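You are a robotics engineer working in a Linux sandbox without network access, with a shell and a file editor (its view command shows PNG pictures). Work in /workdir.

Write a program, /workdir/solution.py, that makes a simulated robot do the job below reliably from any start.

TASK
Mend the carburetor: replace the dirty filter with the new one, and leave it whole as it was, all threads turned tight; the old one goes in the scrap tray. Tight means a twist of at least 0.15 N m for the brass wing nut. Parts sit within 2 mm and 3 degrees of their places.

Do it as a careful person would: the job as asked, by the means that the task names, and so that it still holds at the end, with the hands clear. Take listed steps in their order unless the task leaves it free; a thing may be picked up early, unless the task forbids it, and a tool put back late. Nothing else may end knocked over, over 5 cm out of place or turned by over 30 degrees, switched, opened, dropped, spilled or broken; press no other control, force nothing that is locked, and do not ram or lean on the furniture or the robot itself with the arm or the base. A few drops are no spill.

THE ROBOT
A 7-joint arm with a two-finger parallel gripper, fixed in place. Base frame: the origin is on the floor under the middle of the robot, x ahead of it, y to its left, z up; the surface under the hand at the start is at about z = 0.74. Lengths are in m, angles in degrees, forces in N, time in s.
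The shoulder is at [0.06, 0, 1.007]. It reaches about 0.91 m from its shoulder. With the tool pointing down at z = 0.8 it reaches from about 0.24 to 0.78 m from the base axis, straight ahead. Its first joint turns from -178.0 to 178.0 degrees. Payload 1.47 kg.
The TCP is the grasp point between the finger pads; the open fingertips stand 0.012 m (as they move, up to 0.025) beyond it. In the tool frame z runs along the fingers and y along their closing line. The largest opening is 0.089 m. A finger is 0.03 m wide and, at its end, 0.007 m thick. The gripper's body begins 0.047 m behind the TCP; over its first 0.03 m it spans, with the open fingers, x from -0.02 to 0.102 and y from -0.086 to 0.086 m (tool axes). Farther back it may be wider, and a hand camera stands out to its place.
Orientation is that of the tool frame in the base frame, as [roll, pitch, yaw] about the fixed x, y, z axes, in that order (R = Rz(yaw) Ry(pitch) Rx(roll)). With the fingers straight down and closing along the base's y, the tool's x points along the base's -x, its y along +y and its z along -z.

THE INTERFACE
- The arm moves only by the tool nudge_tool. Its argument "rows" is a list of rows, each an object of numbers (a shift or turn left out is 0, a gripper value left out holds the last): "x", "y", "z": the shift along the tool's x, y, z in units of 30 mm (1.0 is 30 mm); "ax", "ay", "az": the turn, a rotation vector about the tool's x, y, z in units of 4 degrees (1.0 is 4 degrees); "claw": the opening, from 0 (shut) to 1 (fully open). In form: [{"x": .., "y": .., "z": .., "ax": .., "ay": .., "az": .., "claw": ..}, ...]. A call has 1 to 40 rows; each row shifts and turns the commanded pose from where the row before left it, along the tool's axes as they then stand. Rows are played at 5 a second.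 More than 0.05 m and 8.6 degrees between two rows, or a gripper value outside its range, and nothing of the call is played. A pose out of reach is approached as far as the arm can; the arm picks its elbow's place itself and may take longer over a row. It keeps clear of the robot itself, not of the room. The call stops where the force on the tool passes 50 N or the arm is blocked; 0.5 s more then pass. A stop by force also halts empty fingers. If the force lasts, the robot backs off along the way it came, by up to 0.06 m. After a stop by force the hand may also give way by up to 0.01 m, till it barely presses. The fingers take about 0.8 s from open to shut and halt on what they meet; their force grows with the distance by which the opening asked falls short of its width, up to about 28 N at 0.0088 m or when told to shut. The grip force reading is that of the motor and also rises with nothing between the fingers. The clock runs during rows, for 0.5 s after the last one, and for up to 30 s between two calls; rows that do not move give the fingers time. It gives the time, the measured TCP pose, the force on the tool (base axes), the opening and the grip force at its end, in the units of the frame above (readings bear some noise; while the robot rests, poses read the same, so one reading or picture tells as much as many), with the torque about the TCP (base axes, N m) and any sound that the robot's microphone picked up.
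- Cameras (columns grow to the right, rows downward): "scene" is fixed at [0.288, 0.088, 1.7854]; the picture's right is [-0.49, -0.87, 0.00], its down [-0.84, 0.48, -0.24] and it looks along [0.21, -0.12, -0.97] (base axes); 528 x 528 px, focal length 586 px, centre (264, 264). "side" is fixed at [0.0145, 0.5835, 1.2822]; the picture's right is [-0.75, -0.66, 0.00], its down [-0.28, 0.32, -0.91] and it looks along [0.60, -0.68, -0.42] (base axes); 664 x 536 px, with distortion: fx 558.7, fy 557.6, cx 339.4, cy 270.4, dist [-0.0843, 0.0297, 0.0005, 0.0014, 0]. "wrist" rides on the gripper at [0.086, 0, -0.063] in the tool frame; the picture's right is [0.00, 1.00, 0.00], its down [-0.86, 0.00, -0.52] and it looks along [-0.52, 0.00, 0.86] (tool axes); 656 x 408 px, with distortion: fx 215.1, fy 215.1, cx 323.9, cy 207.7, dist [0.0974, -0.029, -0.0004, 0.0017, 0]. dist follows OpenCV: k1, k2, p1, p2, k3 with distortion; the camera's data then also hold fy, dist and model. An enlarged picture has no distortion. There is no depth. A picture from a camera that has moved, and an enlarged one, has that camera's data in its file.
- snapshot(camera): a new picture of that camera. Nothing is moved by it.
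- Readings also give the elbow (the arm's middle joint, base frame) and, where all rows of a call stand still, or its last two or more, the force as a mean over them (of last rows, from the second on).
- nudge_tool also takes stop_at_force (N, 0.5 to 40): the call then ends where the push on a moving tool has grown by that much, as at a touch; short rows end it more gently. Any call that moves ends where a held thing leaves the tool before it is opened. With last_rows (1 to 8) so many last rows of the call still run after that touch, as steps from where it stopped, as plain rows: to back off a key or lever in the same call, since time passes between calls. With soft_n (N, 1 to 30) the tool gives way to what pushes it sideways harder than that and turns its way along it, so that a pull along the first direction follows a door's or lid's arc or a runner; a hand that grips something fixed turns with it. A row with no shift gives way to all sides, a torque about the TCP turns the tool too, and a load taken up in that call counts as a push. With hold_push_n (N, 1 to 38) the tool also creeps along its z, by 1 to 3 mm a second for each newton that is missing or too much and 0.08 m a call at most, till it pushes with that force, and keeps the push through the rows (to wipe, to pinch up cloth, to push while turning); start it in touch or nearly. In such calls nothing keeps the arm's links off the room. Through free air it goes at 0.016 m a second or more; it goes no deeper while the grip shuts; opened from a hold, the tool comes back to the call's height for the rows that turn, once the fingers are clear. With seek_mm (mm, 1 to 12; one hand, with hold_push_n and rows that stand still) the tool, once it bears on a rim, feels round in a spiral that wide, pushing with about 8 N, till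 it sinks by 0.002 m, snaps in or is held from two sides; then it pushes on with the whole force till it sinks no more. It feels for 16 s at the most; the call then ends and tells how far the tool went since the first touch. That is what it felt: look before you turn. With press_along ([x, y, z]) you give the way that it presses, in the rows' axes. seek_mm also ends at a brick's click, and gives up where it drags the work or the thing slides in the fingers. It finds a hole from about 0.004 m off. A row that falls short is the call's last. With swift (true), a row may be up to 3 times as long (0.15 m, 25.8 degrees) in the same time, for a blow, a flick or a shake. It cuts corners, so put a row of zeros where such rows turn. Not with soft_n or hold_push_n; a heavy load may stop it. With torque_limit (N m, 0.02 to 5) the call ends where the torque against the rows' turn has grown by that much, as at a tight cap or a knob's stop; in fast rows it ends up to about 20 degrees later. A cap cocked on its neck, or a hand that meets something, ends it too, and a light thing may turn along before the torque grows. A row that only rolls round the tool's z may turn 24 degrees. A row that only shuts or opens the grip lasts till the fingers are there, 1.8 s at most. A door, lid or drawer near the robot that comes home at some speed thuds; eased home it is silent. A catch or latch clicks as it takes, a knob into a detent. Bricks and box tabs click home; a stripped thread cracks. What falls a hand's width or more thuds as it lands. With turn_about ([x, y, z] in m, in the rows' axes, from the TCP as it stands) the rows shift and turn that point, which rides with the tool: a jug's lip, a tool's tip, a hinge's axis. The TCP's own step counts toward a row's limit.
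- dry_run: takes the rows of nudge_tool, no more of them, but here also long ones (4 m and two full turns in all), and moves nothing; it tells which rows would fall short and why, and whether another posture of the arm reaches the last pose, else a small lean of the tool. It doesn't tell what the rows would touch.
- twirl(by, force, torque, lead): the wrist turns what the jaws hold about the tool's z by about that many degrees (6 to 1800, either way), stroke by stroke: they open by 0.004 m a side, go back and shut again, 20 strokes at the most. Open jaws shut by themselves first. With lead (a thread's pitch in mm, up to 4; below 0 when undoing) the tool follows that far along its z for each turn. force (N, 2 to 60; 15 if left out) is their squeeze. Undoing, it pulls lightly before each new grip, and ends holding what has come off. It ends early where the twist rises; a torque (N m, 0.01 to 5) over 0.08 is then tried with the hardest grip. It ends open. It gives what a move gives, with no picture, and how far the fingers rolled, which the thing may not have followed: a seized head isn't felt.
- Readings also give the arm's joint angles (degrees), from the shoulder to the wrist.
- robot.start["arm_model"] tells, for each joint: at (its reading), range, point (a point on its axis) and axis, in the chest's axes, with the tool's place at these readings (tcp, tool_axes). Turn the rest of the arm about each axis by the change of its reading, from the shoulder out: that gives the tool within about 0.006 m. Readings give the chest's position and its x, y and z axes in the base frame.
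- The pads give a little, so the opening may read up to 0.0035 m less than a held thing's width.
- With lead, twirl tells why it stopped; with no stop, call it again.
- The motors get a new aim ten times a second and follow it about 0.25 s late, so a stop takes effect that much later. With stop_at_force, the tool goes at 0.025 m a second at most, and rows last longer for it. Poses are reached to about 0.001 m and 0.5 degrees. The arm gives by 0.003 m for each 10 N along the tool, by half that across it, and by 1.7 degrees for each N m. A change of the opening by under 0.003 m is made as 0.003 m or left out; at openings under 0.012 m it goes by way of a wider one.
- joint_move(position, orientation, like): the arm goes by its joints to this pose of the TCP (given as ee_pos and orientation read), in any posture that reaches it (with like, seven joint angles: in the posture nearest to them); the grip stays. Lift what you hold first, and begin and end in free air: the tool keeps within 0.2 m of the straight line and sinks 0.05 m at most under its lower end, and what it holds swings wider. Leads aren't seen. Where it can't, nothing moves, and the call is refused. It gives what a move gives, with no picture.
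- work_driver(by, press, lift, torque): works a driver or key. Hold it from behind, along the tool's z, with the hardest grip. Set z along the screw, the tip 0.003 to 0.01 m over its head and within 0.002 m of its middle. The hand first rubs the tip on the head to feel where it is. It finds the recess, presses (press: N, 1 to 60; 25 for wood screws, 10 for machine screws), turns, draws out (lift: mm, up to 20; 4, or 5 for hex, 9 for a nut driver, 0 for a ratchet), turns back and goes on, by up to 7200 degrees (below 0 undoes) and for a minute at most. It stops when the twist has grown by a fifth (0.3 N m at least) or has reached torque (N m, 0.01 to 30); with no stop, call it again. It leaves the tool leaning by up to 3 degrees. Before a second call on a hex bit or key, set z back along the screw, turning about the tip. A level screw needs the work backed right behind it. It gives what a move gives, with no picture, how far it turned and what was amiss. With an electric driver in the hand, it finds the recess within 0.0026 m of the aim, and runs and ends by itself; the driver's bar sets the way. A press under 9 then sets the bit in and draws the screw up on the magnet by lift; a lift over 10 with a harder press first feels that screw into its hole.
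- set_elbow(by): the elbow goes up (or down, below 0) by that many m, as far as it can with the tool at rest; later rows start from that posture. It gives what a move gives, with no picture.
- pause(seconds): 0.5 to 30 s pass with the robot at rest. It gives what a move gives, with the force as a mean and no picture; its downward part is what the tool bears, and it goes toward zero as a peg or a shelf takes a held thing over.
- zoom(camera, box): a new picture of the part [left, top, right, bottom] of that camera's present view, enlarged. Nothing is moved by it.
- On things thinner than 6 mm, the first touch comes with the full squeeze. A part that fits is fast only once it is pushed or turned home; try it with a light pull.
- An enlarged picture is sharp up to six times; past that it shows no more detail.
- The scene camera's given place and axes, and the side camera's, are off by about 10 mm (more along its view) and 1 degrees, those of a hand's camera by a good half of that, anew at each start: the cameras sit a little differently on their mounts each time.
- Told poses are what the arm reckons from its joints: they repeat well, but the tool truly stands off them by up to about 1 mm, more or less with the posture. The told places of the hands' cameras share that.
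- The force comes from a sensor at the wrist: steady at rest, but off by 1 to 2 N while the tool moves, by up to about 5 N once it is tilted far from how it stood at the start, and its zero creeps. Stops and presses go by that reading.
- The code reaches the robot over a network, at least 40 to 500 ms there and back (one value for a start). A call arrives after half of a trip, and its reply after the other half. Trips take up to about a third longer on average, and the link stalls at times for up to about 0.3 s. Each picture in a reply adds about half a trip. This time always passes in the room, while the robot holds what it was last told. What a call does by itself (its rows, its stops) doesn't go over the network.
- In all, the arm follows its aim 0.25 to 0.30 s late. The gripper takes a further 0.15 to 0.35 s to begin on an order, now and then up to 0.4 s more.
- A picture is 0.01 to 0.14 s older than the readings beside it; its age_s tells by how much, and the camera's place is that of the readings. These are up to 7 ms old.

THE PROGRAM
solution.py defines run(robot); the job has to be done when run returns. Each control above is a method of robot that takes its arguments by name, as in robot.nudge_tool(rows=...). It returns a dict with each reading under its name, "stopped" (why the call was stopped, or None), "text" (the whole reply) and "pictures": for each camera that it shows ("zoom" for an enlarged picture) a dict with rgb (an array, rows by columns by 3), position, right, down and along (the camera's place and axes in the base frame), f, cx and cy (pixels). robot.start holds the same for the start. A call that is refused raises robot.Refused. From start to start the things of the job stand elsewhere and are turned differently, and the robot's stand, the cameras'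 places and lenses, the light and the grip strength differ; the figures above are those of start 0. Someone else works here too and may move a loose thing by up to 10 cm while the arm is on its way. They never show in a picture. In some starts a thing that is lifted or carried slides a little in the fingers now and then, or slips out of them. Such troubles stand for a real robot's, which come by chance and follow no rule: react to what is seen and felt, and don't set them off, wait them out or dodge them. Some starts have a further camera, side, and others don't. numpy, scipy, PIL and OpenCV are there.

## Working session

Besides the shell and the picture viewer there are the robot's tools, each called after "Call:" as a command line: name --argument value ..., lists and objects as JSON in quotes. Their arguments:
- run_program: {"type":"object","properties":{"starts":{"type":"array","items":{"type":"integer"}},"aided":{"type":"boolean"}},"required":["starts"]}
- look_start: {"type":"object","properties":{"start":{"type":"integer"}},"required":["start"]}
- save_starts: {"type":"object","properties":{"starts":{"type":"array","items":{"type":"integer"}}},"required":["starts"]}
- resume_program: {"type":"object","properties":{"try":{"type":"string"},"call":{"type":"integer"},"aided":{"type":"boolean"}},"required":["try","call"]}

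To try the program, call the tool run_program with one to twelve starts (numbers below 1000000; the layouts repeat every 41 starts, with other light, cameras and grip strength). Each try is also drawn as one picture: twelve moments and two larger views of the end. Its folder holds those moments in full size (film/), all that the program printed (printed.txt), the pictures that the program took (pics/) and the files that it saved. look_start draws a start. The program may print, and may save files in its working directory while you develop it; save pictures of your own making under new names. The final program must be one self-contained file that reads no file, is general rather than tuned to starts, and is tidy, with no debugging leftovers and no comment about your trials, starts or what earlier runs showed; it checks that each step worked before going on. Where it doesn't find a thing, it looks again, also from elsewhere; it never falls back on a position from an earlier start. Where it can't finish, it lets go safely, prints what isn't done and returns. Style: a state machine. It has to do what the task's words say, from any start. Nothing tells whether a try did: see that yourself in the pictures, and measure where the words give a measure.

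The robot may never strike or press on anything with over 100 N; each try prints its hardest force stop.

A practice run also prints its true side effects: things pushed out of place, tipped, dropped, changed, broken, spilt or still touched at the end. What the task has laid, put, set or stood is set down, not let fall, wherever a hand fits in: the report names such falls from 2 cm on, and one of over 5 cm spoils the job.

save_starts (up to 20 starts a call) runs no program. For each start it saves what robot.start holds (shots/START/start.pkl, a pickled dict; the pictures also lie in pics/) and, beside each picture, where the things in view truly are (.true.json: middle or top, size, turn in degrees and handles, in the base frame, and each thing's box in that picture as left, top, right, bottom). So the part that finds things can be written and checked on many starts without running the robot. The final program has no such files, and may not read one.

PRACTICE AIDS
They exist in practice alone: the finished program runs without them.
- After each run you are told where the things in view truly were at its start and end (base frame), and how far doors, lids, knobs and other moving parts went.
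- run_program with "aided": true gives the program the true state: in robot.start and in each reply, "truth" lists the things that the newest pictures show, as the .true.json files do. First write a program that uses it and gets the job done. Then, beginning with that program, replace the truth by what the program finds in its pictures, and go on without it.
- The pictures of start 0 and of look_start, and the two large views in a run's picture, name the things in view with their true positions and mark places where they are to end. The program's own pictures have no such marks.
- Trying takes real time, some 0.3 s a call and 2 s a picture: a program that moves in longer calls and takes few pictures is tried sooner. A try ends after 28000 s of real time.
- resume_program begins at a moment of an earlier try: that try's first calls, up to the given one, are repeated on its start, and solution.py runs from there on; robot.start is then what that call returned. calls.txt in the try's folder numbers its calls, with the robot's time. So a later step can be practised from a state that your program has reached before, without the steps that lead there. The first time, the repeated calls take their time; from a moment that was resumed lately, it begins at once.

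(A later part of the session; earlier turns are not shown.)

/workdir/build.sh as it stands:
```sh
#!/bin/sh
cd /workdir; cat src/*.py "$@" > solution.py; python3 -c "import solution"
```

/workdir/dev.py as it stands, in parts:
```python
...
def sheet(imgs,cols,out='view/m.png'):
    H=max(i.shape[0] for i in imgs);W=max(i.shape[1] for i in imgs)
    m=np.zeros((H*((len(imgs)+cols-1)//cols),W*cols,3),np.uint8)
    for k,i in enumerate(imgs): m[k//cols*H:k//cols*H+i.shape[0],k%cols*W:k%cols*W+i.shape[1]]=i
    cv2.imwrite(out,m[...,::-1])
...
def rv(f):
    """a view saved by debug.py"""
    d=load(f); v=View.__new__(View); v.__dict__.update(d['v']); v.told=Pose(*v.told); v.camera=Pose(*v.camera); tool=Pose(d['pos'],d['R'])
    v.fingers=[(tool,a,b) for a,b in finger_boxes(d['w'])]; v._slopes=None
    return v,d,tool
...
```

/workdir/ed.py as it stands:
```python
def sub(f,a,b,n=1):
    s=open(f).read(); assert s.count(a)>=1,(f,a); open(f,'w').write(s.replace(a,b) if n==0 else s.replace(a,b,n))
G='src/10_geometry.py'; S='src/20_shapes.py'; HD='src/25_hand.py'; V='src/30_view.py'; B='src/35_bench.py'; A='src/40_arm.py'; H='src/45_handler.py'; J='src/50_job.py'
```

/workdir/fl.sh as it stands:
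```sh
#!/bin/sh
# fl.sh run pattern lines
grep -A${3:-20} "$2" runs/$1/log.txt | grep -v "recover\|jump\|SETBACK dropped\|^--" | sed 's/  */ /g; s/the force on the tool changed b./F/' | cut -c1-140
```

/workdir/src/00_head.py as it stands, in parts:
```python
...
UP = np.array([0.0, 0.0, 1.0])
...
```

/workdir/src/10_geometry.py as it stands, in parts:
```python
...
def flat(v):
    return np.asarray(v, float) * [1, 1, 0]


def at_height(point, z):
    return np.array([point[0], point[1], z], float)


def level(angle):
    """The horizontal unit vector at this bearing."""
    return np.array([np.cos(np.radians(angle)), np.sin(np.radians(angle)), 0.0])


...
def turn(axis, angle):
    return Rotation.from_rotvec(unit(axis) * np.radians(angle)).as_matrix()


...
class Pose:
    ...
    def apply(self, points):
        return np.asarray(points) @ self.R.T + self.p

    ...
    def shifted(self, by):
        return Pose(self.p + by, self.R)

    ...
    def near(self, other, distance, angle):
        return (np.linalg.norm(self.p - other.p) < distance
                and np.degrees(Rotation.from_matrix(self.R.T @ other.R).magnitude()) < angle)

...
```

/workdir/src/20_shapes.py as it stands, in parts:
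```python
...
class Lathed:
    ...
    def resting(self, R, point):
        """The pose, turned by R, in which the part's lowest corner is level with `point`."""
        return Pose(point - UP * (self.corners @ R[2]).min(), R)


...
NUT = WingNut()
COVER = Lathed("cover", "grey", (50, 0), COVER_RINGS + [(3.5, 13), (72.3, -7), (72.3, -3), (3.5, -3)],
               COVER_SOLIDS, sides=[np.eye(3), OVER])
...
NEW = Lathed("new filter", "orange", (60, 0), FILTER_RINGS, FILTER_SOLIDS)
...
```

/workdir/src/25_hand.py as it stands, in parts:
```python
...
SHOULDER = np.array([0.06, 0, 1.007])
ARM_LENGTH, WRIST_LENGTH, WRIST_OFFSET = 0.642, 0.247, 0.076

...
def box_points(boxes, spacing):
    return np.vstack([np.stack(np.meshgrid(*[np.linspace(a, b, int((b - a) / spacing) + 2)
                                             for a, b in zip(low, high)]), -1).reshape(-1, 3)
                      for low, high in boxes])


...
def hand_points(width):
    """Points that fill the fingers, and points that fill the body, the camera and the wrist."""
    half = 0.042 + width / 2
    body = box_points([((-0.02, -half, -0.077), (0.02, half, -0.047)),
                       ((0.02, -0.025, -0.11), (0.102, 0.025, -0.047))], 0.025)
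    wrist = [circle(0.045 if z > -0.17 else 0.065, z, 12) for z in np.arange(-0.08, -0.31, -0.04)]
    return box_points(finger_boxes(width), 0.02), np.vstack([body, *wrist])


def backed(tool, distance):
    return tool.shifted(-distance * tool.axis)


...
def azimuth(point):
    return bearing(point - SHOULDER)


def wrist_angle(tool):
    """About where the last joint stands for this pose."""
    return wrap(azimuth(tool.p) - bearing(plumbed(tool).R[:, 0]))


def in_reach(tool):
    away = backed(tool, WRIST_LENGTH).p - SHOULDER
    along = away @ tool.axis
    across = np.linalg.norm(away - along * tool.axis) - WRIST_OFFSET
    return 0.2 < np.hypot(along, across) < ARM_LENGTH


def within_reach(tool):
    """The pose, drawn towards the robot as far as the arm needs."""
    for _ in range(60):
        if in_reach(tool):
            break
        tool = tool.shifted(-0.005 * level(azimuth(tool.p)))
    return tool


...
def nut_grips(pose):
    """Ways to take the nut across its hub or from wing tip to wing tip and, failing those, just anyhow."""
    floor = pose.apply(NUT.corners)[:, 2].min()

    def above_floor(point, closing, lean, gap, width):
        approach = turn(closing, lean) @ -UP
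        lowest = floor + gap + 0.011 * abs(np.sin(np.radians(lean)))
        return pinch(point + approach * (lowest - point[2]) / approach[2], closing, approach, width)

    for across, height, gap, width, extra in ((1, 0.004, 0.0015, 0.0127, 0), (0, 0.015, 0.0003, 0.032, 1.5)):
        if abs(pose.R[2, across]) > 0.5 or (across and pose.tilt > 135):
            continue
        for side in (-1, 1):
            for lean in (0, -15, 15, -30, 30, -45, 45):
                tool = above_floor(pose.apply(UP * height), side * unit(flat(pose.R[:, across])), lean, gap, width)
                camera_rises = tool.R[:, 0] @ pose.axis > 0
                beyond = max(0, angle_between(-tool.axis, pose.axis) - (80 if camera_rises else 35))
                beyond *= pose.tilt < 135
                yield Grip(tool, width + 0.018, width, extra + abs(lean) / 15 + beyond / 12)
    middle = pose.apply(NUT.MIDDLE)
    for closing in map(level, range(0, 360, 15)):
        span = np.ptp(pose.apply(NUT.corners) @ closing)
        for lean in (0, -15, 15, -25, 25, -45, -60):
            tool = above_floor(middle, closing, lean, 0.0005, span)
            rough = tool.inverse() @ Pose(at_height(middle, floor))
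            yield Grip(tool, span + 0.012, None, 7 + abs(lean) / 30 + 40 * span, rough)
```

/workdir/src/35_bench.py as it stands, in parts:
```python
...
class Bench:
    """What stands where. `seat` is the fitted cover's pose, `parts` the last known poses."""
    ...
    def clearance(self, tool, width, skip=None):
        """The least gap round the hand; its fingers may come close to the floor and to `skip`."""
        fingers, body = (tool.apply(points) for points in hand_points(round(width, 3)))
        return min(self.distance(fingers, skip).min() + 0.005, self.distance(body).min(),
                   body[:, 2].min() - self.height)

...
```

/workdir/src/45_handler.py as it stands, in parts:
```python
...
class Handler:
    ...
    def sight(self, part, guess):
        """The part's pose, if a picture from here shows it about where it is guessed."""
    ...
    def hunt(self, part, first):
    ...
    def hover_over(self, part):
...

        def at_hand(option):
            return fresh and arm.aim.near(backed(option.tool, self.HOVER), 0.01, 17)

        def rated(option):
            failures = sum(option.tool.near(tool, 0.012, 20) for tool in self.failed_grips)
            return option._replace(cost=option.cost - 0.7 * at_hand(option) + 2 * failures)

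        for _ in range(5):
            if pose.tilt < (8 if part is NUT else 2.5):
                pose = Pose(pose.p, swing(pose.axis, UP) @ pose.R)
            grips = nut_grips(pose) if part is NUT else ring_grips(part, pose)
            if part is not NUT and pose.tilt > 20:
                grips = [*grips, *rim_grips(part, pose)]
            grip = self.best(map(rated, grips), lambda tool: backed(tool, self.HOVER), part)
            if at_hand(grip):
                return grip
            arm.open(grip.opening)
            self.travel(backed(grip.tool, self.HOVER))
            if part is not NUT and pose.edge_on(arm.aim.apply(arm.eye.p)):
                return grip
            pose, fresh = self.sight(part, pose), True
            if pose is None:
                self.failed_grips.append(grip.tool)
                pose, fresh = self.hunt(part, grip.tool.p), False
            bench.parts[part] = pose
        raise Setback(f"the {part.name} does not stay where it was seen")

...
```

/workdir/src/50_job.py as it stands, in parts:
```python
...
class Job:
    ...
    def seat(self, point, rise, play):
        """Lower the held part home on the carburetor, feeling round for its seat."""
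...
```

View /workdir/view/m.png

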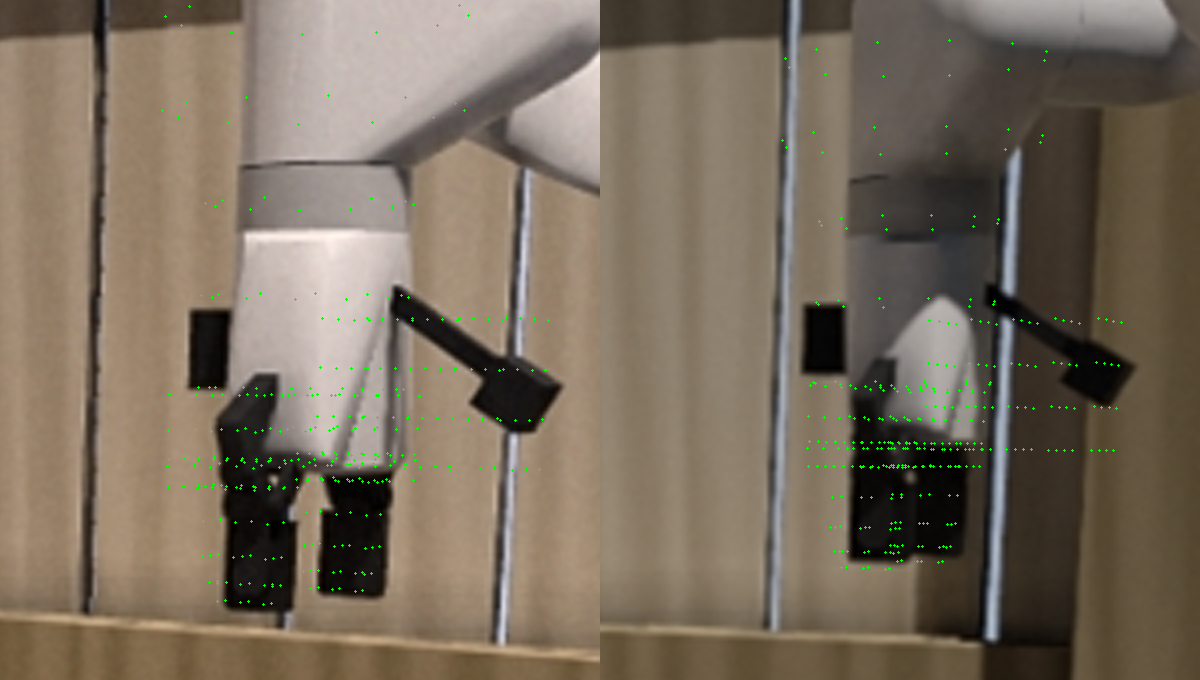

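```bash
cd /workdir && rm -rf src_backup_b && cp -r src src_backup_b && python3 - <<'E'
from ed import *
sub(HD,'''    """Points that fill the fingers, and points that fill the body, the camera and the wrist."""
    half = 0.042 + width / 2
    body = box_points([((-0.02, -half, -0.077), (0.02, half, -0.047)),
                       ((0.02, -0.025, -0.11), (0.102, 0.025, -0.047))], 0.025)
''','''    """Points that fill the fingers, and points that fill the rest of the hand and the wrist."""
    half = 0.042 + width / 2
    housing = (-0.02, -half, -0.077), (0.02, half, -0.047)
    plug = (-0.06, -0.012, -0.12), (-0.04, 0.012, -0.08)
    stalk = (0.03, -0.012, -0.125), (0.072, 0.012, -0.075)
    camera = (0.072, -0.025, -0.1), (0.108, 0.025, -0.054)
    body = box_points([housing, plug, stalk, camera], 0.025)
''')
sub(HD,'''def in_reach(tool):
    away = backed(tool, WRIST_LENGTH).p - SHOULDER
    along = away @ tool.axis
    across = np.linalg.norm(away - along * tool.axis) - WRIST_OFFSET
    return 0.2 < np.hypot(along, across) < ARM_LENGTH


def within_reach(tool):
    """The pose, drawn towards the robot as far as the arm needs."""
    for _ in range(60):
        if in_reach(tool):
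            break
        tool = tool.shifted(-0.005 * level(azimuth(tool.p)))
    return tool
''','''def stretch(tool):
    """How far the wrist is from the shoulder in this pose."""
    away = backed(tool, WRIST_LENGTH).p - SHOULDER
    along = away @ tool.axis
    return np.hypot(along, np.linalg.norm(away - along * tool.axis) - WRIST_OFFSET)


def in_reach(tool):
    return FOLDED < stretch(tool) < STRETCHED


def within_reach(tool):
    """The pose, shifted towards the robot or away from it as far as the arm needs."""
    step = level(azimuth(tool.p)) * (0.005 if stretch(tool) <= FOLDED else -0.005)
    for _ in range(60):
        if in_reach(tool):
            break
        tool = tool.shifted(step)
    return tool
''')
sub(HD,'ARM_LENGTH, WRIST_LENGTH, WRIST_OFFSET = 0.642, 0.247, 0.076','FOLDED, STRETCHED = 0.2, 0.642\nWRIST_LENGTH, WRIST_OFFSET = 0.247, 0.076')
sub(HD,'for lean in (0, -15, 15, -25, 25, -45, -60):','for lean in (0, -15, 15, -25, 25, 35, -45, -60):')
sub(B,'''        """The least gap round the hand; its fingers may come close to the floor and to `skip`."""
        fingers, body = (tool.apply(points) for points in hand_points(round(width, 3)))
''','''        """The least gap round the hand; its fingers may come close to `skip` and to what that lies on."""
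        fingers, body = (tool.apply(points) for points in hand_points(round(width, 3)))
        if skip in self.parts:
            fingers[:, 2] = np.maximum(fingers[:, 2], self.parts[skip].apply(skip.corners)[:, 2].min() + 0.005)
''')
sub(H,'''        for _ in range(5):
            if pose.tilt < (8''','''        for looks in range(5):
            if pose.tilt < (8''')
sub(H,'''            pose, fresh = self.sight(part, pose), True
            if pose is None:
                self.failed_grips.append(grip.tool)
                pose, fresh = self.hunt(part, grip.tool.p), False
            bench.parts[part] = pose
''','''            before, pose, fresh = pose, self.sight(part, pose), True
            if pose is None:
                self.failed_grips.append(grip.tool)
                pose, fresh = self.hunt(part, grip.tool.p), False
            elif looks > 1 and pose.near(before, 0.003, 10):
                return grip
            bench.parts[part] = pose
''')
E
python3 - <<'E'
import os; os.chdir('/workdir')
import sys; sys.path.insert(0,'/workdir')
from dev import *
b=Bench(Pose([0.5907,0.1193,0.8835]))
b.parts={COVER:b.seat,NEW:b.seat.shifted(UP*-0.003)}
b.card[:]=1
import itertools
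# coverage: for nuts lying round the carburetor, share that has some feasible grip
rng=np.random.default_rng(0)
for r in (0.075,0.085,0.095,0.11):
  row=[]
  for a in range(0,360,45):
    ok=0;N=4
    for k in range(N):
      R=turn(UP,rng.uniform(0,360))@turn([1,0,0],90)
      nut=NUT.resting(R,at_height(b.seat.p,b.height)+r*level(a)); nut=nut.shifted(-flat(R@NUT.MIDDLE))
      b.parts[NUT]=nut
      for g in nut_grips(nut):
        t=g.tool; ab=backed(t,0.06)
        if in_reach(t) and in_reach(ab) and abs(wrist_angle(t))<155 and min(b.clearance(p,g.opening,NUT) for p in (t,ab))>0.006: ok+=1;break
    row.append(ok)
  print(r,row)
E
```

```text
0.075 [0, 0, 1, 0, 0, 0, 2, 0]
0.085 [0, 1, 4, 4, 0, 4, 4, 4]
0.095 [0, 0, 4, 4, 4, 4, 4, 4]
0.11 [4, 4, 4, 4, 4, 4, 4, 4]
```

```bash
cd /workdir && ./build.sh debug.py hookdrop.py
```

```text
(no output)
```

Call:
run_program --starts '[63,64,67,69,82,83,84,85,86,88]' --aided true

```text
start 63: the program ran to its end; ended at 1087 s after 649 calls; force stops 0; side effects: none; picture: runs/037_start63/film.png
truly, at the start (base frame, m): new filter middle [0.542, 0.227, 0.762], turned -134.0 degrees; air cleaner cover middle [0.59, 0.07, 0.886], turned -90.0 degrees; brass wing nut middle [0.59, 0.07, 0.905], turned -90.0 degrees; dirty filter middle [0.59, 0.07, 0.858], turned -90.0 degrees; scrap tray top [0.59, -0.19, 0.744], turned -90.0 degrees
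truly, at the end (base frame, m): new filter middle [0.523, 0.574, 0.762], turned 172.0 degrees; air cleaner cover middle [0.35, 0.231, 0.75], turned -60.0 degrees; brass wing nut middle [0.371, 0.051, 0.749], turned -177.0 degrees; dirty filter middle [0.591, -0.185, 0.766], turned -87.0 degrees; scrap tray top [0.59, -0.19, 0.744], turned -90.0 degrees; scrap tray middle [0.59, -0.19, 0.755], turned -90.0 degrees
forced drop ('dirty filter', 0) 108 mm
While putting the dirty filter in the scrap tray: dropped
forced drop ('new filter', 1) 58 mm
While fitting the new filter: dropped
While fitting the new filter: the new filter is nowhere to be seen
While fitting the new filter: the new filter is nowhere to be seen
While fitting the new filter: the new filter is nowhere to be seen
While fitting the new filter: the new filter is nowhere to be seen
While fitting the new filter: the new filter is nowhere to be seen
While fitting the new filter: the new filter is nowhere to be seen
While fitting the new filter: the new filter is nowhere to be seen
While fitting the new filter: the new filter is nowhere to be seen
While fitting the new filter: the new filter is nowhere to be seen
Stopped: the new filter is nowhere to be seen. Not done: fitting the new filter; putting the cover back; starting the wing nut on its stud; tightening the wing nut; the final check

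start 64: the program ran to its end; ended at 696 s after 467 calls; force stops 0; side effects: none; picture: runs/037_start64/film.png
truly, at the start (base frame, m): new filter middle [0.641, 0.288, 0.762], turned 46.0 degrees; air cleaner cover middle [0.69, 0.07, 0.886], turned -90.0 degrees; brass wing nut middle [0.69, 0.07, 0.905], turned -90.0 degrees; dirty filter middle [0.69, 0.07, 0.858], turned -90.0 degrees; scrap tray top [0.69, -0.19, 0.744], turned -90.0 degrees
truly, at the end (base frame, m): new filter middle [0.641, 0.288, 0.762], turned 46.0 degrees; air cleaner cover middle [0.69, 0.07, 0.886], turned -90.0 degrees; brass wing nut middle [0.599, 0.064, 0.746], turned -47.0 degrees; dirty filter middle [0.69, 0.07, 0.858], turned -90.0 degrees; scrap tray top [0.69, -0.19, 0.744], turned -90.0 degrees
forced drop ('wing nut', 0) 5 mm
While putting the wing nut aside: dropped
While putting the wing nut aside: the wing nut is not in the hand
While putting the wing nut aside: stopped in row 1: the held thing left the tool
While putting the wing nut aside: the fingers missed the wing nut
While putting the wing nut aside: the fingers missed the wing nut
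While putting the wing nut aside: the fingers missed the wing nut
While putting the wing nut aside: the fingers missed the wing nut
While putting the wing nut aside: the wing nut is nowhere to be seen
While putting the wing nut aside: the fingers missed the wing nut
While putting the wing nut aside: there is no room for the hand
Stopped: there is no room for the hand. Not done: putting the wing nut aside; taking the cover off; putting the dirty filter in the scrap tray; fitting the new filter; putting the cover back; starting the wing nut on its stud; tightening the wing nut; the final check

start 67: the program ran to its end; ended at 1569 s after 860 calls; force stops 0; side effects: none; picture: runs/037_start67/film.png
truly, at the start (base frame, m): new filter middle [0.593, 0.332, 0.762], turned -118.0 degrees; air cleaner cover middle [0.59, 0.12, 0.886], turned -90.0 degrees; brass wing nut middle [0.59, 0.12, 0.905], turned -90.0 degrees; dirty filter middle [0.59, 0.12, 0.858], turned -90.0 degrees; scrap tray top [0.59, -0.14, 0.744], turned -90.0 degrees; scrap tray middle [0.59, -0.14, 0.755], turned -90.0 degrees
truly, at the end (base frame, m): new filter middle [0.591, 0.12, 0.858], turned -133.0 degrees; air cleaner cover middle [0.59, 0.121, 0.886], turned -119.0 degrees; brass wing nut middle [0.59, 0.12, 0.905], turned -56.0 degrees; dirty filter middle [0.591, -0.137, 0.766], turned -150.0 degrees; scrap tray top [0.59, -0.14, 0.744], turned -90.0 degrees; scrap tray middle [0.59, -0.14, 0.755], turned -90.0 degrees
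forced drop ('cover', 0) 135 mm
While taking the cover off: dropped
forced drop ('dirty filter', 0) 45 mm
While putting the dirty filter in the scrap tray: dropped
forced drop ('cover', 1) 35 mm
While putting the cover back: dropped
forced drop ('wing nut', 1) 117 mm
While starting the wing nut on its stud: dropped
While starting the wing nut on its stud: the fingers missed the wing nut
While starting the wing nut on its stud: the fingers missed the wing nut
While starting the wing nut on its stud: the fingers missed the wing nut
Done: the new filter is in and the wing nut is tight (0.28 N m).

start 69: the program ran to its end; ended at 1824 s after 967 calls; force stops 0; side effects: none; picture: runs/037_start69/film.png
truly, at the start (base frame, m): new filter middle [0.645, 0.222, 0.762], turned 19.0 degrees; air cleaner cover middle [0.64, -0.03, 0.886], turned -90.0 degrees; brass wing nut middle [0.64, -0.03, 0.905], turned -90.0 degrees; dirty filter middle [0.64, -0.03, 0.858], turned -90.0 degrees; scrap tray top [0.64, -0.29, 0.744], turned -90.0 degrees
truly, at the end (base frame, m): new filter middle [0.641, -0.03, 0.858], turned 7.0 degrees; air cleaner cover middle [0.64, -0.03, 0.886], turned -101.0 degrees; brass wing nut middle [0.64, -0.03, 0.905], turned -86.0 degrees; dirty filter middle [0.641, -0.286, 0.766], turned -154.0 degrees; scrap tray top [0.64, -0.29, 0.744], turned -90.0 degrees; scrap tray middle [0.64, -0.29, 0.755], turned -90.0 degrees
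forced drop ('wing nut', 0) 147 mm
While putting the wing nut aside: dropped
forced drop ('dirty filter', 0) 11 mm
While putting the dirty filter in the scrap tray: dropped
forced drop ('new filter', 1) 7 mm
While fitting the new filter: dropped
forced drop ('cover', 1) 140 mm
While putting the cover back: dropped
While starting the wing nut on its stud: the wing nut does not stay where it was seen
While starting the wing nut on its stud: the wing nut does not stay where it was seen
While starting the wing nut on its stud: the fingers missed the wing nut
forced drop ('wing nut', 1) 27 mm
While starting the wing nut on its stud: dropped
Done: the new filter is in and the wing nut is tight (0.26 N m).

start 82: the program ran to its end; ended at 1255 s after 829 calls; force stops 0; side effects: air cover was dropped, not set down; air new was dropped, not set down; picture: runs/037_start82/film.png
truly, at the start (base frame, m): new filter middle [0.498, 0.183, 0.762], turned 104.0 degrees; air cleaner cover middle [0.59, 0.02, 0.886], turned -90.0 degrees; brass wing nut middle [0.59, 0.02, 0.905], turned -90.0 degrees; dirty filter middle [0.59, 0.02, 0.858], turned -90.0 degrees; scrap tray top [0.59, -0.24, 0.744], turned -90.0 degrees
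truly, at the end (base frame, m): new filter middle [0.591, 0.021, 0.858], turned 83.0 degrees; air cleaner cover middle [0.591, 0.02, 0.886], turned -46.0 degrees; brass wing nut middle [0.59, 0.02, 0.905], turned -83.0 degrees; dirty filter middle [0.59, -0.238, 0.766], turned -135.0 degrees; scrap tray top [0.59, -0.24, 0.744], turned -90.0 degrees; scrap tray middle [0.59, -0.24, 0.755], turned -90.0 degrees
forced drop ('wing nut', 0) 109 mm
While putting the wing nut aside: dropped
forced drop ('cover', 0) 89 mm
While taking the cover off: dropped
forced drop ('new filter', 1) 126 mm
While fitting the new filter: dropped
forced drop ('cover', 1) 76 mm
While putting the cover back: dropped
forced drop ('wing nut', 1) 112 mm
While starting the wing nut on its stud: dropped
Done: the new filter is in and the wing nut is tight (0.29 N m).

start 83: the program ran to its end; ended at 1395 s after 720 calls; force stops 0; side effects: air old was dropped, not set down; picture: runs/037_start83/film.png
truly, at the start (base frame, m): new filter middle [0.616, 0.291, 0.762], turned -171.0 degrees; air cleaner cover middle [0.69, 0.07, 0.886], turned -90.0 degrees; brass wing nut middle [0.69, 0.07, 0.905], turned -90.0 degrees; dirty filter middle [0.69, 0.07, 0.858], turned -90.0 degrees; scrap tray top [0.69, -0.19, 0.744], turned -90.0 degrees
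truly, at the end (base frame, m): new filter middle [0.616, 0.291, 0.762], turned -171.0 degrees; air cleaner cover middle [0.473, -0.058, 0.75], turned -172.0 degrees; brass wing nut middle [0.589, 0.078, 0.749], turned -133.0 degrees; dirty filter middle [0.674, -0.017, 0.81], turned -5.0 degrees; scrap tray top [0.69, -0.191, 0.744], turned -90.0 degrees
forced drop ('wing nut', 0) 101 mm
While putting the wing nut aside: dropped
forced drop ('cover', 0) 82 mm
While taking the cover off: dropped
forced drop ('dirty filter', 0) 71 mm
While putting the dirty filter in the scrap tray: dropped
While putting the dirty filter in the scrap tray: the dirty filter is nowhere to be seen
While putting the dirty filter in the scrap tray: a pose is out of reach
While putting the dirty filter in the scrap tray: the dirty filter is nowhere to be seen
While putting the dirty filter in the scrap tray: the dirty filter is nowhere to be seen
While putting the dirty filter in the scrap tray: the dirty filter is nowhere to be seen
While putting the dirty filter in the scrap tray: the dirty filter is nowhere to be seen
While putting the dirty filter in the scrap tray: the dirty filter is nowhere to be seen
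While putting the dirty filter in the scrap tray: the dirty filter is nowhere to be seen
While putting the dirty filter in the scrap tray: the dirty filter is nowhere to be seen
Stopped: the dirty filter is nowhere to be seen. Not done: putting the dirty filter in the scrap tray; fitting the new filter; putting the cover back; starting the wing nut on its stud; tightening the wing nut; the final check

start 84: the program ran to its end; ended at 1429 s after 985 calls; force stops 0; side effects: air old was dropped, not set down; air cover was dropped, not set down; air new was dropped, not set down; picture: runs/037_start84/film.png
truly, at the start (base frame, m): new filter middle [0.583, 0.233, 0.762], turned 81.0 degrees; air cleaner cover middle [0.59, 0.07, 0.886], turned -90.0 degrees; brass wing nut middle [0.59, 0.07, 0.905], turned -90.0 degrees; dirty filter middle [0.59, 0.07, 0.858], turned -90.0 degrees; scrap tray top [0.59, -0.19, 0.744], turned -90.0 degrees; scrap tray middle [0.59, -0.19, 0.755], turned -90.0 degrees
truly, at the end (base frame, m): new filter middle [0.591, 0.071, 0.858], turned 27.0 degrees; air cleaner cover middle [0.59, 0.07, 0.886], turned 99.0 degrees; brass wing nut middle [0.59, 0.07, 0.905], turned 106.0 degrees; dirty filter middle [0.59, -0.184, 0.766], turned -103.0 degrees; scrap tray top [0.59, -0.19, 0.744], turned -90.0 degrees; scrap tray middle [0.59, -0.19, 0.755], turned -90.0 degrees
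forced drop ('cover', 0) 112 mm
While taking the cover off: dropped
forced drop ('dirty filter', 0) 110 mm
While putting the dirty filter in the scrap tray: dropped
forced drop ('new filter', 1) 126 mm
While fitting the new filter: dropped
forced drop ('cover', 1) 122 mm
While putting the cover back: dropped
forced drop ('wing nut', 1) 102 mm
While starting the wing nut on its stud: dropped
While starting the wing nut on its stud: the fingers missed the wing nut
Done: the new filter is in and the wing nut is tight (0.32 N m).

start 85: the program ran to its end; ended at 1063 s after 679 calls; force stops 0; side effects: none; picture: runs/037_start85/film.png
truly, at the start (base frame, m): new filter middle [0.538, 0.332, 0.762], turned 53.0 degrees; air cleaner cover middle [0.59, 0.07, 0.886], turned -90.0 degrees; brass wing nut middle [0.59, 0.07, 0.905], turned -90.0 degrees; dirty filter middle [0.59, 0.07, 0.858], turned -90.0 degrees; scrap tray top [0.59, -0.19, 0.744], turned -90.0 degrees; scrap tray middle [0.59, -0.19, 0.755], turned -90.0 degrees
truly, at the end (base frame, m): new filter middle [0.591, 0.069, 0.858], turned -16.0 degrees; air cleaner cover middle [0.591, 0.07, 0.886], turned -122.0 degrees; brass wing nut middle [0.59, 0.07, 0.905], turned -83.0 degrees; dirty filter middle [0.591, -0.19, 0.766], turned -155.0 degrees; scrap tray top [0.59, -0.191, 0.744], turned -90.0 degrees; scrap tray middle [0.59, -0.191, 0.755], turned -90.0 degrees
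forced drop ('dirty filter', 0) 126 mm
While putting the dirty filter in the scrap tray: dropped
forced drop ('new filter', 1) 91 mm
While fitting the new filter: dropped
forced drop ('cover', 1) 39 mm
While putting the cover back: dropped
Done: the new filter is in and the wing nut is tight (0.28 N m).

start 86: the program ran to its end; ended at 1335 s after 793 calls; force stops 0; side effects: none; picture: runs/037_start86/film.png
truly, at the start (base frame, m): new filter middle [0.527, 0.329, 0.762], turned -38.0 degrees; air cleaner cover middle [0.64, 0.12, 0.886], turned -90.0 degrees; brass wing nut middle [0.64, 0.12, 0.905], turned -90.0 degrees; dirty filter middle [0.64, 0.12, 0.858], turned -90.0 degrees; scrap tray top [0.64, -0.14, 0.744], turned -90.0 degrees
truly, at the end (base frame, m): new filter middle [0.641, 0.12, 0.858], turned -72.0 degrees; air cleaner cover middle [0.641, 0.12, 0.886], turned 161.0 degrees; brass wing nut middle [0.64, 0.12, 0.905], turned -85.0 degrees; dirty filter middle [0.642, -0.136, 0.766], turned -151.0 degrees; scrap tray top [0.64, -0.14, 0.744], turned -90.0 degrees; scrap tray middle [0.64, -0.14, 0.755], turned -90.0 degrees
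forced drop ('cover', 0) 89 mm
While taking the cover off: dropped
forced drop ('new filter', 1) 19 mm
While fitting the new filter: dropped
forced drop ('cover', 1) 118 mm
While putting the cover back: dropped
Done: the new filter is in and the wing nut is tight (0.28 N m).

start 88: the program ran to its end; ended at 1168 s after 755 calls; force stops 0; side effects: none; picture: runs/037_start88/film.png
truly, at the start (base frame, m): new filter middle [0.552, 0.275, 0.762], turned 93.0 degrees; air cleaner cover middle [0.64, 0.07, 0.886], turned -90.0 degrees; brass wing nut middle [0.64, 0.07, 0.905], turned -90.0 degrees; dirty filter middle [0.64, 0.07, 0.858], turned -90.0 degrees; scrap tray top [0.64, -0.19, 0.744], turned -90.0 degrees
truly, at the end (base frame, m): new filter middle [0.64, 0.07, 0.858], turned 77.0 degrees; air cleaner cover middle [0.64, 0.071, 0.886], turned -94.0 degrees; brass wing nut middle [0.64, 0.07, 0.905], turned -79.0 degrees; dirty filter middle [0.64, -0.186, 0.766], turned -130.0 degrees; scrap tray top [0.64, -0.19, 0.744], turned -90.0 degrees; scrap tray middle [0.64, -0.19, 0.755], turned -90.0 degrees
forced drop ('dirty filter', 0) 6 mm
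While putting the dirty filter in the scrap tray: dropped
forced drop ('cover', 1) 135 mm
While putting the cover back: dropped
forced drop ('wing nut', 1) 125 mm
While starting the wing nut on its stud: dropped
Done: the new filter is in and the wing nut is tight (0.30 N m).
```

```bash
cd /workdir && ./fl.sh 037_start64 "FORCED DROP" 130 | grep -v "PARK_NUT\|pick wing" | head -75
```

```text
159 260 FORCED DROP ('wing nut', 0) 5 mm
160 261 heard thud
166 268 hunt wing nut 
174 279 sight_nut [583.2 73.4 746.6] tilt 88.0 yaw 33 | err [0.8 0.2 0.9] ttilt 90
180 288 sight_nut [581.8 73. 746.6] tilt 88.6 yaw 34 | err [-0.5 -0.1 0.8] ttilt 90
180 288 hover_over tool [578.7 60.2 767.9] head -135 lean 25 open 33 cost 8.0 rough True
189 301 stop 10: F[578.6 60.7 768.9] F [-0.1, 0.2, 0.1] T -0.01
192 304 !! SETBACK the wing nut is not in the hand
196 309 hunt wing nut 
205 323 sight_nut [590.3 78.5 746.7] tilt 91.0 yaw 27 | err [1.2 0.9 0.6] ttilt 90
211 332 sight_nut [589.7 78.3 746.5] tilt 88.7 yaw 26 | err [0.4 0.7 0.7] ttilt 90
211 332 hover_over tool [584.4 76.9 767.4] head 150 lean 25 open 42 cost 8.3 rough True
220 345 stop 10: F[584.5 77.2 768. ] F [-0.9, -0.1, 0.5] T 0.01
222 348 stop 1: the held thing left the tool; th [584.7 78.8 771.7] F [-1.0, 0.0, 1.5] T 0.03
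222 348 !! SETBACK stopped in row 1: the held thing left the tool
233 364 sight_nut None
233 364 hunt wing nut 
242 376 sight_nut [603.2 68.5 751.5] tilt 124.3 yaw 134 | err [1. 0.8 0.8] ttilt 122
248 388 sight_nut [602.2 67.8 750.7] tilt 121.8 yaw 136 | err [ 0.1 -0.3 0.2] ttilt 122
248 388 hover_over tool [583.6 48.7 767. ] head -134 lean 30 open 50 cost 3.8 rough False
257 401 stop 12: F[584. 49.4 767.2] F [-0.3, 0.1, 0.0] T -0.02
259 403 !! SETBACK the fingers missed the wing nut
269 418 sight_nut [603.8 68.8 751.2] tilt 123.3 yaw 134 | err [0.6 1.1 0.6] ttilt 122
275 430 sight_nut [602.9 68.2 750.3] tilt 120.8 yaw 135 | err [-0.3 0.1 -0.1] ttilt 122
275 430 hover_over tool [583.8 49.2 767. ] head -135 lean 30 open 50 cost 5.7 rough False
284 444 stop 12: F[584.5 49.4 767.3] F [-0.6, 0.2, 0.4] T -0.03
286 446 !! SETBACK the fingers missed the wing nut
296 461 sight_nut [604.3 69.4 750.2] tilt 121.0 yaw 135 | err [ 1.2 1.3 -0.2] ttilt 122
302 473 sight_nut [603.5 68. 750.4] tilt 120.1 yaw 132 | err [ 0.1 -0. 0.1] ttilt 122
302 473 hover_over tool [583.7 49.8 767. ] head -138 lean 30 open 50 cost 9.6 rough False
311 487 stop 12: F[584.1 49.4 767.3] F [-0.3, 0.1, 0.4] T -0.03
313 489 !! SETBACK the fingers missed the wing nut
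323 504 sight_nut [605.2 68.9 750.3] tilt 120.8 yaw 134 | err [ 1. 0.8 -0.1] ttilt 122
329 517 sight_nut [604.1 67.9 750.6] tilt 120.6 yaw 132 | err [-0.2 -0.1 0.3] ttilt 122
329 517 hover_over tool [584.3 49.9 767. ] head -138 lean 30 open 50 cost 11.7 rough False
338 530 stop 11: F[584.4 49.8 767.3] F [-0.7, 0.3, 0.2] T -0.06
340 533 !! SETBACK the fingers missed the wing nut
350 548 sight_nut None
350 548 hunt wing nut 
359 559 sight_nut None
368 570 sight_nut None
384 587 sight_nut None
389 594 !! SETBACK the wing nut is nowhere to be seen
393 599 hunt wing nut 
401 609 sight_nut [604.7 68. 752.8] tilt 125.0 yaw -50 | err [0.8 0.1 1.9] ttilt 122
407 617 sight_nut [605.2 68.8 749.5] tilt 112.8 yaw 133 | err [0.5 0.4 0.2] ttilt 122
407 617 hover_over tool [585.4 50. 767. ] head -137 lean 30 open 50 cost 11.0 rough False
416 630 stop 11: F[585.2 50.1 767.3] F [-0.6, 0.4, 0.1] T -0.05
418 633 !! SETBACK the fingers missed the wing nut
428 648 sight_nut None
428 648 hunt wing nut 
437 659 sight_nut None
446 670 sight_nut None
462 687 sight_nut [600.2 74.6 758.7] tilt 98.9 yaw -156 | err [-0.2 2.4 11.4] ttilt 122
462 687 !! SETBACK there is no room for the hand
467 696 seat [690.8 70.6 883.1] mount [ 0.6 5.8 -6.9] twist 0.0
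```

```bash
cd /workdir && ./fl.sh 037_start83 "FORCED DROP ('dirty" 42; grep -m1 SHORT runs/037_start83/log.txt | cut -c1-200; grep -B14 -m1 "does not stay" runs/037_start69/log.txt | cut -c1-140
```

```text
297 502 FORCED DROP ('dirty filter', 0) 71 mm
304 513 SCRAP_DIRTY
304 513 hunt dirty filter 
309 518 search dirty filter 1 0.4 sup 0.24 [532.2 203.8 788.1] tilt 4.9 yaw 0 | err [-140.1 219.9 -44.3] ttilt 90 (0.2s)
309 518 search dirty filter 72 0.06 sup 0.35 [691.4 69.9 860. ] tilt 6.9 yaw -0 | err [16.2 84.4 27.7] ttilt 90 (1.3s)
309 518 search dirty filter 0 0.01 sup 0.00 None (0.0s)
309 518 search dirty filter 144 0.2 sup 0.39 [671.3 -54.1 817.7] tilt 79.6 yaw -13 | err [ 2.6 -15.6 3.7] ttilt 90 (4.1s)
314 528 search dirty filter 1 0.4 sup 0.38 [611.4 260.5 786.3] tilt 18.8 yaw -1 | err [-56.2 280.9 -45. ] ttilt 90 (0.3s)
314 528 search dirty filter 72 0.06 sup 0.26 [700.5 71.4 860. ] tilt 20.8 yaw 2 | err [18.8 86.4 28.9] ttilt 90 (1.4s)
314 528 search dirty filter 0 0.01 sup 0.00 None (0.0s)
314 528 search dirty filter 144 0.2 sup 0.40 [ 788.2 -154.8 812. ] tilt 92.9 yaw -92 | err [ 91.9 -140.4 3.1] ttilt 90 (5.0s)
317 539 search dirty filter 3 0.02 sup 0.12 [ 806.5 -161. 815. ] tilt 93.6 yaw -95 | err [ 110.2 -146.6 6.5] ttilt 90 (0.1s)
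322 545 search dirty filter 1 0.4 sup 0.42 [637.4 275.1 763.9] tilt 14.9 yaw 1 | err [-41.1 295.8 -67.9] ttilt 90 (0.3s)
326 552 search dirty filter 3 0.02 sup 0.20 [622.5 285.8 756.3] tilt 14.8 yaw 1 | err [-55.3 307.1 -75.5] ttilt 90 (0.2s)
326 552 search dirty filter 72 0.06 sup 0.34 [695.7 76.3 861.7] tilt 2.0 yaw -0 | err [21.6 94. 29.2] ttilt 90 (1.4s)
326 552 search dirty filter 0 0.01 sup 0.00 None (0.0s)
326 552 search dirty filter 144 0.2 sup 0.39 [653.4 269.8 817.2] tilt 34.9 yaw -2 | err [-33.5 286.6 -11.3] ttilt 90 (4.4s)
332 566 search dirty filter 3 0.02 sup 0.15 [645.9 289.6 810.1] tilt 33.6 yaw -1 | err [-40.5 306.8 -18.6] ttilt 90 (0.1s)
338 574 search dirty filter 1 0.4 sup 0.30 [681. -8.1 777.9] tilt 12.9 yaw -1 | err [ 10.1 12.9 -54.1] ttilt 90 (0.3s)
338 574 search dirty filter 72 0.06 sup 0.19 [670.9 47.3 892.7] tilt 26.3 yaw 3 | err [ 3.9 57.2 62.5] ttilt 90 (1.9s)
338 574 search dirty filter 86 0.01 sup 0.28 [672.5 -44.6 810.4] tilt 85.0 yaw -167 | err [ 1.9 -5.5 -1.6] ttilt 90 (0.8s)
338 574 search dirty filter 144 0.2 sup 0.37 [ 676.5 -112.2 801.9] tilt 95.9 yaw 0 | err [ 2.6 -72.8 -5.8] ttilt 90 (6.5s)
343 589 search dirty filter 1 0.4 sup 0.45 [472.9 -52. 770.8] tilt 1.7 yaw -0 | err [-200.6 -34.6 -61.7] ttilt 90 (0.3s)
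347 597 search dirty filter 3 0.02 sup 0.19 [469.5 -61.6 761.4] tilt 5.7 yaw 0 | err [-202.3 -44.5 -71. ] ttilt 90 (0.2s)
347 597 search dirty filter 72 0.06 sup 0.26 [672.4 68.7 859. ] tilt 6.3 yaw 0 | err [-3.6 87.2 26.6] ttilt 90 (1.5s)
347 597 search dirty filter 73 0.01 sup 0.14 [593. 15.4 816. ] tilt 76.5 yaw -130 | err [-61.9 43. 0.7] ttilt 90 (0.9s)
347 597 search dirty filter 144 0.2 sup 0.36 [600. 46.1 820.8] tilt 68.3 yaw 4 | err [-94.8 64.5 2.5] ttilt 90 (7.9s)
353 616 search dirty filter 1 0.4 sup 0.19 [706. -95.1 784.1] tilt 3.2 yaw 0 | err [ 32.8 -78.9 -48.3] ttilt 90 (0.3s)
353 616 search dirty filter 72 0.06 sup 0.24 [676.6 99.6 887.4] tilt 11.9 yaw -0 | err [ -1. 113.6 55.4] ttilt 90 (1.5s)
353 616 search dirty filter 90 0.01 sup 0.11 [649.3 193.3 808.1] tilt 81.3 yaw 83 | err [-16.8 189.4 -5.3] ttilt 90 (0.9s)
353 616 search dirty filter 144 0.2 sup 0.31 [738.4 159.1 815.6] tilt 79.6 yaw -50 | err [ 43.7 168.1 1.5] ttilt 90 (2.6s)
353 616 !! SETBACK the dirty filter is nowhere to be seen
357 627 SCRAP_DIRTY
357 627 hunt dirty filter 
362 632 search dirty filter 1 0.4 sup 0.29 [ 540.3 -182.2 796. ] tilt 10.6 yaw -0 | err [-129.9 -163.7 -36.1] ttilt 90 (0.2s)
362 632 search dirty filter 72 0.06 sup 0.35 [690. 69.2 860.3] tilt 6.1 yaw 0 | err [15.6 83.9 27.9] ttilt 90 (1.9s)
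362 632 search dirty filter 0 0.01 sup 0.00 None (0.0s)
362 632 search dirty filter 144 0.2 sup 0.39 [663.1 -53.5 813.2] tilt 79.5 yaw -13 | err [ -5.6 -15. -0.9] ttilt 90 (4.4s)
367 643 search dirty filter 1 0.4 sup 0.37 [612.4 258.7 787.7] tilt 19.2 yaw -1 | err [-55.1 279.3 -43.5] ttilt 90 (0.3s)
400  717   SHORT aim [  95.9   -6.7 1002.6] head -10 lean 31 at [ 186.5    6.  1018.5] head -6 t: 716.6
477  873  lower [639.2 -29.7 876.6] head 0 slack 0 -> -0.3 mm F [ 0.1  0.3 -1.6]
480  878 FIT_COVER
482  880   search cover 3 0.02 sup 0.61 [639.9 -29.7 883.6] tilt 0.0 yaw 120 | err [-1.1  0.3  0.6] ttilt 0 (0.1s)
482  880   search cover 3 0.02 sup 0.34 [640.4 -29.6 878.1] tilt 179.4 yaw 120 | err [ -0.6   0.4 -10.9] ttilt 0 (0.1s)
482  880 START_NUT
486  886  sight_nut [492.9 -17.1 740.8] tilt 1.0 yaw 4 | err [-1.2  0.1  0.3] ttilt 0
486  886  pick wing nut
492  897  sight_nut [492.3 -17.2 758.1] tilt 178.2 yaw 3 | err [-2.  -0.3  0.6] ttilt 0
496  907  jump [-12.2  -6.4  19.2 126.4 -14.8  61.3 101. ] off 0.7
499  911  sight_nut [492.8 -16.6 740.7] tilt 0.5 yaw 4 | err [-1.2  0.3  0.2] ttilt 0
505  923  sight_nut [492.1 -17.3 758. ] tilt 178.3 yaw 4 | err [-2.2 -0.3  0.5] ttilt 0
509  933  jump [-10.2  -6.4  17.5 126.5 -15.2  61.4 100.8] off 0.7
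512  937  sight_nut [492.9 -16.6 740.6] tilt 0.7 yaw 4 | err [-1.   0.4  0.1] ttilt 0
518  950  sight_nut [492.  -17.2 757.8] tilt 179.1 yaw 4 | err [-1.8 -0.3  0.3] ttilt 0
518  950 !! SETBACK the wing nut does not stay where it was seen
```

```bash
cd /workdir && sed -n '/FIT_COVER/,$p' runs/037_start69/log.txt | sed -n '/START_NUT/,/FORCED/p' | sed 's/  */ /g' | cut -c1-130 | tail -32 | head -26; python3 - <<'E'
from dev import *
imgs=[]
for f,n in (('037_start69',486),('037_start69',492),('037_start64',248),('037_start64',275)):
    v,d,t=rv(f'runs/{f}/v{n:03d}.pkl'); imgs.append(cv2.resize(v.rgb,(560,348)))
for n in (308,309,313,314):
    v,d,t=rv(f'runs/037_start83/v{n:03d}.pkl'); imgs.append(cv2.resize(v.rgb,(560,348)))
sheet(imgs,2)
E
```

```text
746 1365 sight_nut [434.7 -42.9 747. ] tilt 89.8 yaw -59 | err [-1.6 -0.2 1.1] ttilt 90
746 1365 hover_over tool [421.8 -50.5 765.2] head -149 lean 0 open 50 cost 1.6 rough False
754 1382 stop 12: the force on the tool changed b [422.3 -50.8 763. ] F [0.2, 0.1, 0.6] T 0.01
758 1387 search wing nut 21 0.006 sup 0.56 [436. -42.2 745.5] tilt 89.5 yaw -61 | err [-0.4 -0.2 -0.4] ttilt 90 (0.3s)
758 1387 measure_grip [-14.3 0. 17.9] lean 89.5 w 33.2
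759 1391 park
766 1408 stop 14: the force on the tool changed b [423.8 -43.6 766.3] F [-0.7, -0.1, 1.2] T 0.08
766 1408 lower [419.2 -49.7 740.6] head 240 slack 30 -> 1.1 mm F [-0.7 -0.1 1.2]
775 1426 sight_nut [420. -48. 740.7] tilt 0.5 yaw 135 | err [-1. 0. 0.2] ttilt 0
775 1426 pick wing nut
781 1437 sight_nut [419.9 -48.2 740.7] tilt 0.6 yaw 135 | err [-1.1 -0.1 0.2] ttilt 0
781 1437 hover_over tool [419.9 -48.2 767.2] head -45 lean 0 open 31 cost -0.7 rough False
790 1454 search wing nut 21 0.006 sup 0.55 [419.2 -48. 740. ] tilt 0.9 yaw 134 | err [-0.7 0.1 -0.5] ttilt 0 (0.3s)
790 1454 measure_grip [-0.2 0.4 26.3] lean 0.0 w 12.8
796 1468 search wing nut 21 0.006 sup 0.55 [587.5 -27. 894.9] tilt 0.5 yaw -44 | err [-0.6 -0. 0.4] ttilt 0 (0.4s)
796 1468 measure_grip [ 1. -0.6 26.9] lean 0.0 w 12.8
804 1482 stop 16: the force on the tool changed b [590.1 -27.5 910. ] F [-0.2, 0.1, 0.9] T 0.01
804 1482 lower [589.2 -27.2 883.6] head 137 slack 0 -> -0.5 mm F [-0.2 0.1 0.9]
816 1497 search wing nut 21 0.006 sup 0.55 [640. -29.9 912.3] tilt 0.6 yaw -44 | err [-1. -0.9 -0.2] ttilt 0 (0.3s)
816 1497 measure_grip [ 1.5 -0.7 26.4] lean 0.0 w 12.8
824 1510 stop 11: the force on the tool changed b [640.8 -30.6 929.3] F [0.0, 0.3, 0.6] T 0.02
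824 1510 lower [639.2 -29.7 903.1] head 137 slack 0 -> -0.2 mm F [0. 0.3 0.6]
829 1526 stop 3: the force on the tool changed by [640.7 -28.7 928.6] F [4.6, 0.0, 0.4] T 0.04
833 1532 TIGHTEN
835 1534 sight_nut [639.2 -29.7 901.8] tilt 0.5 yaw 74 | err [-0.8 0.2 0.3] ttilt 0
837 1539 jump [ 6.4 21.1 -11.3 85.5 4. 73.7 107.8] off 1.1
```

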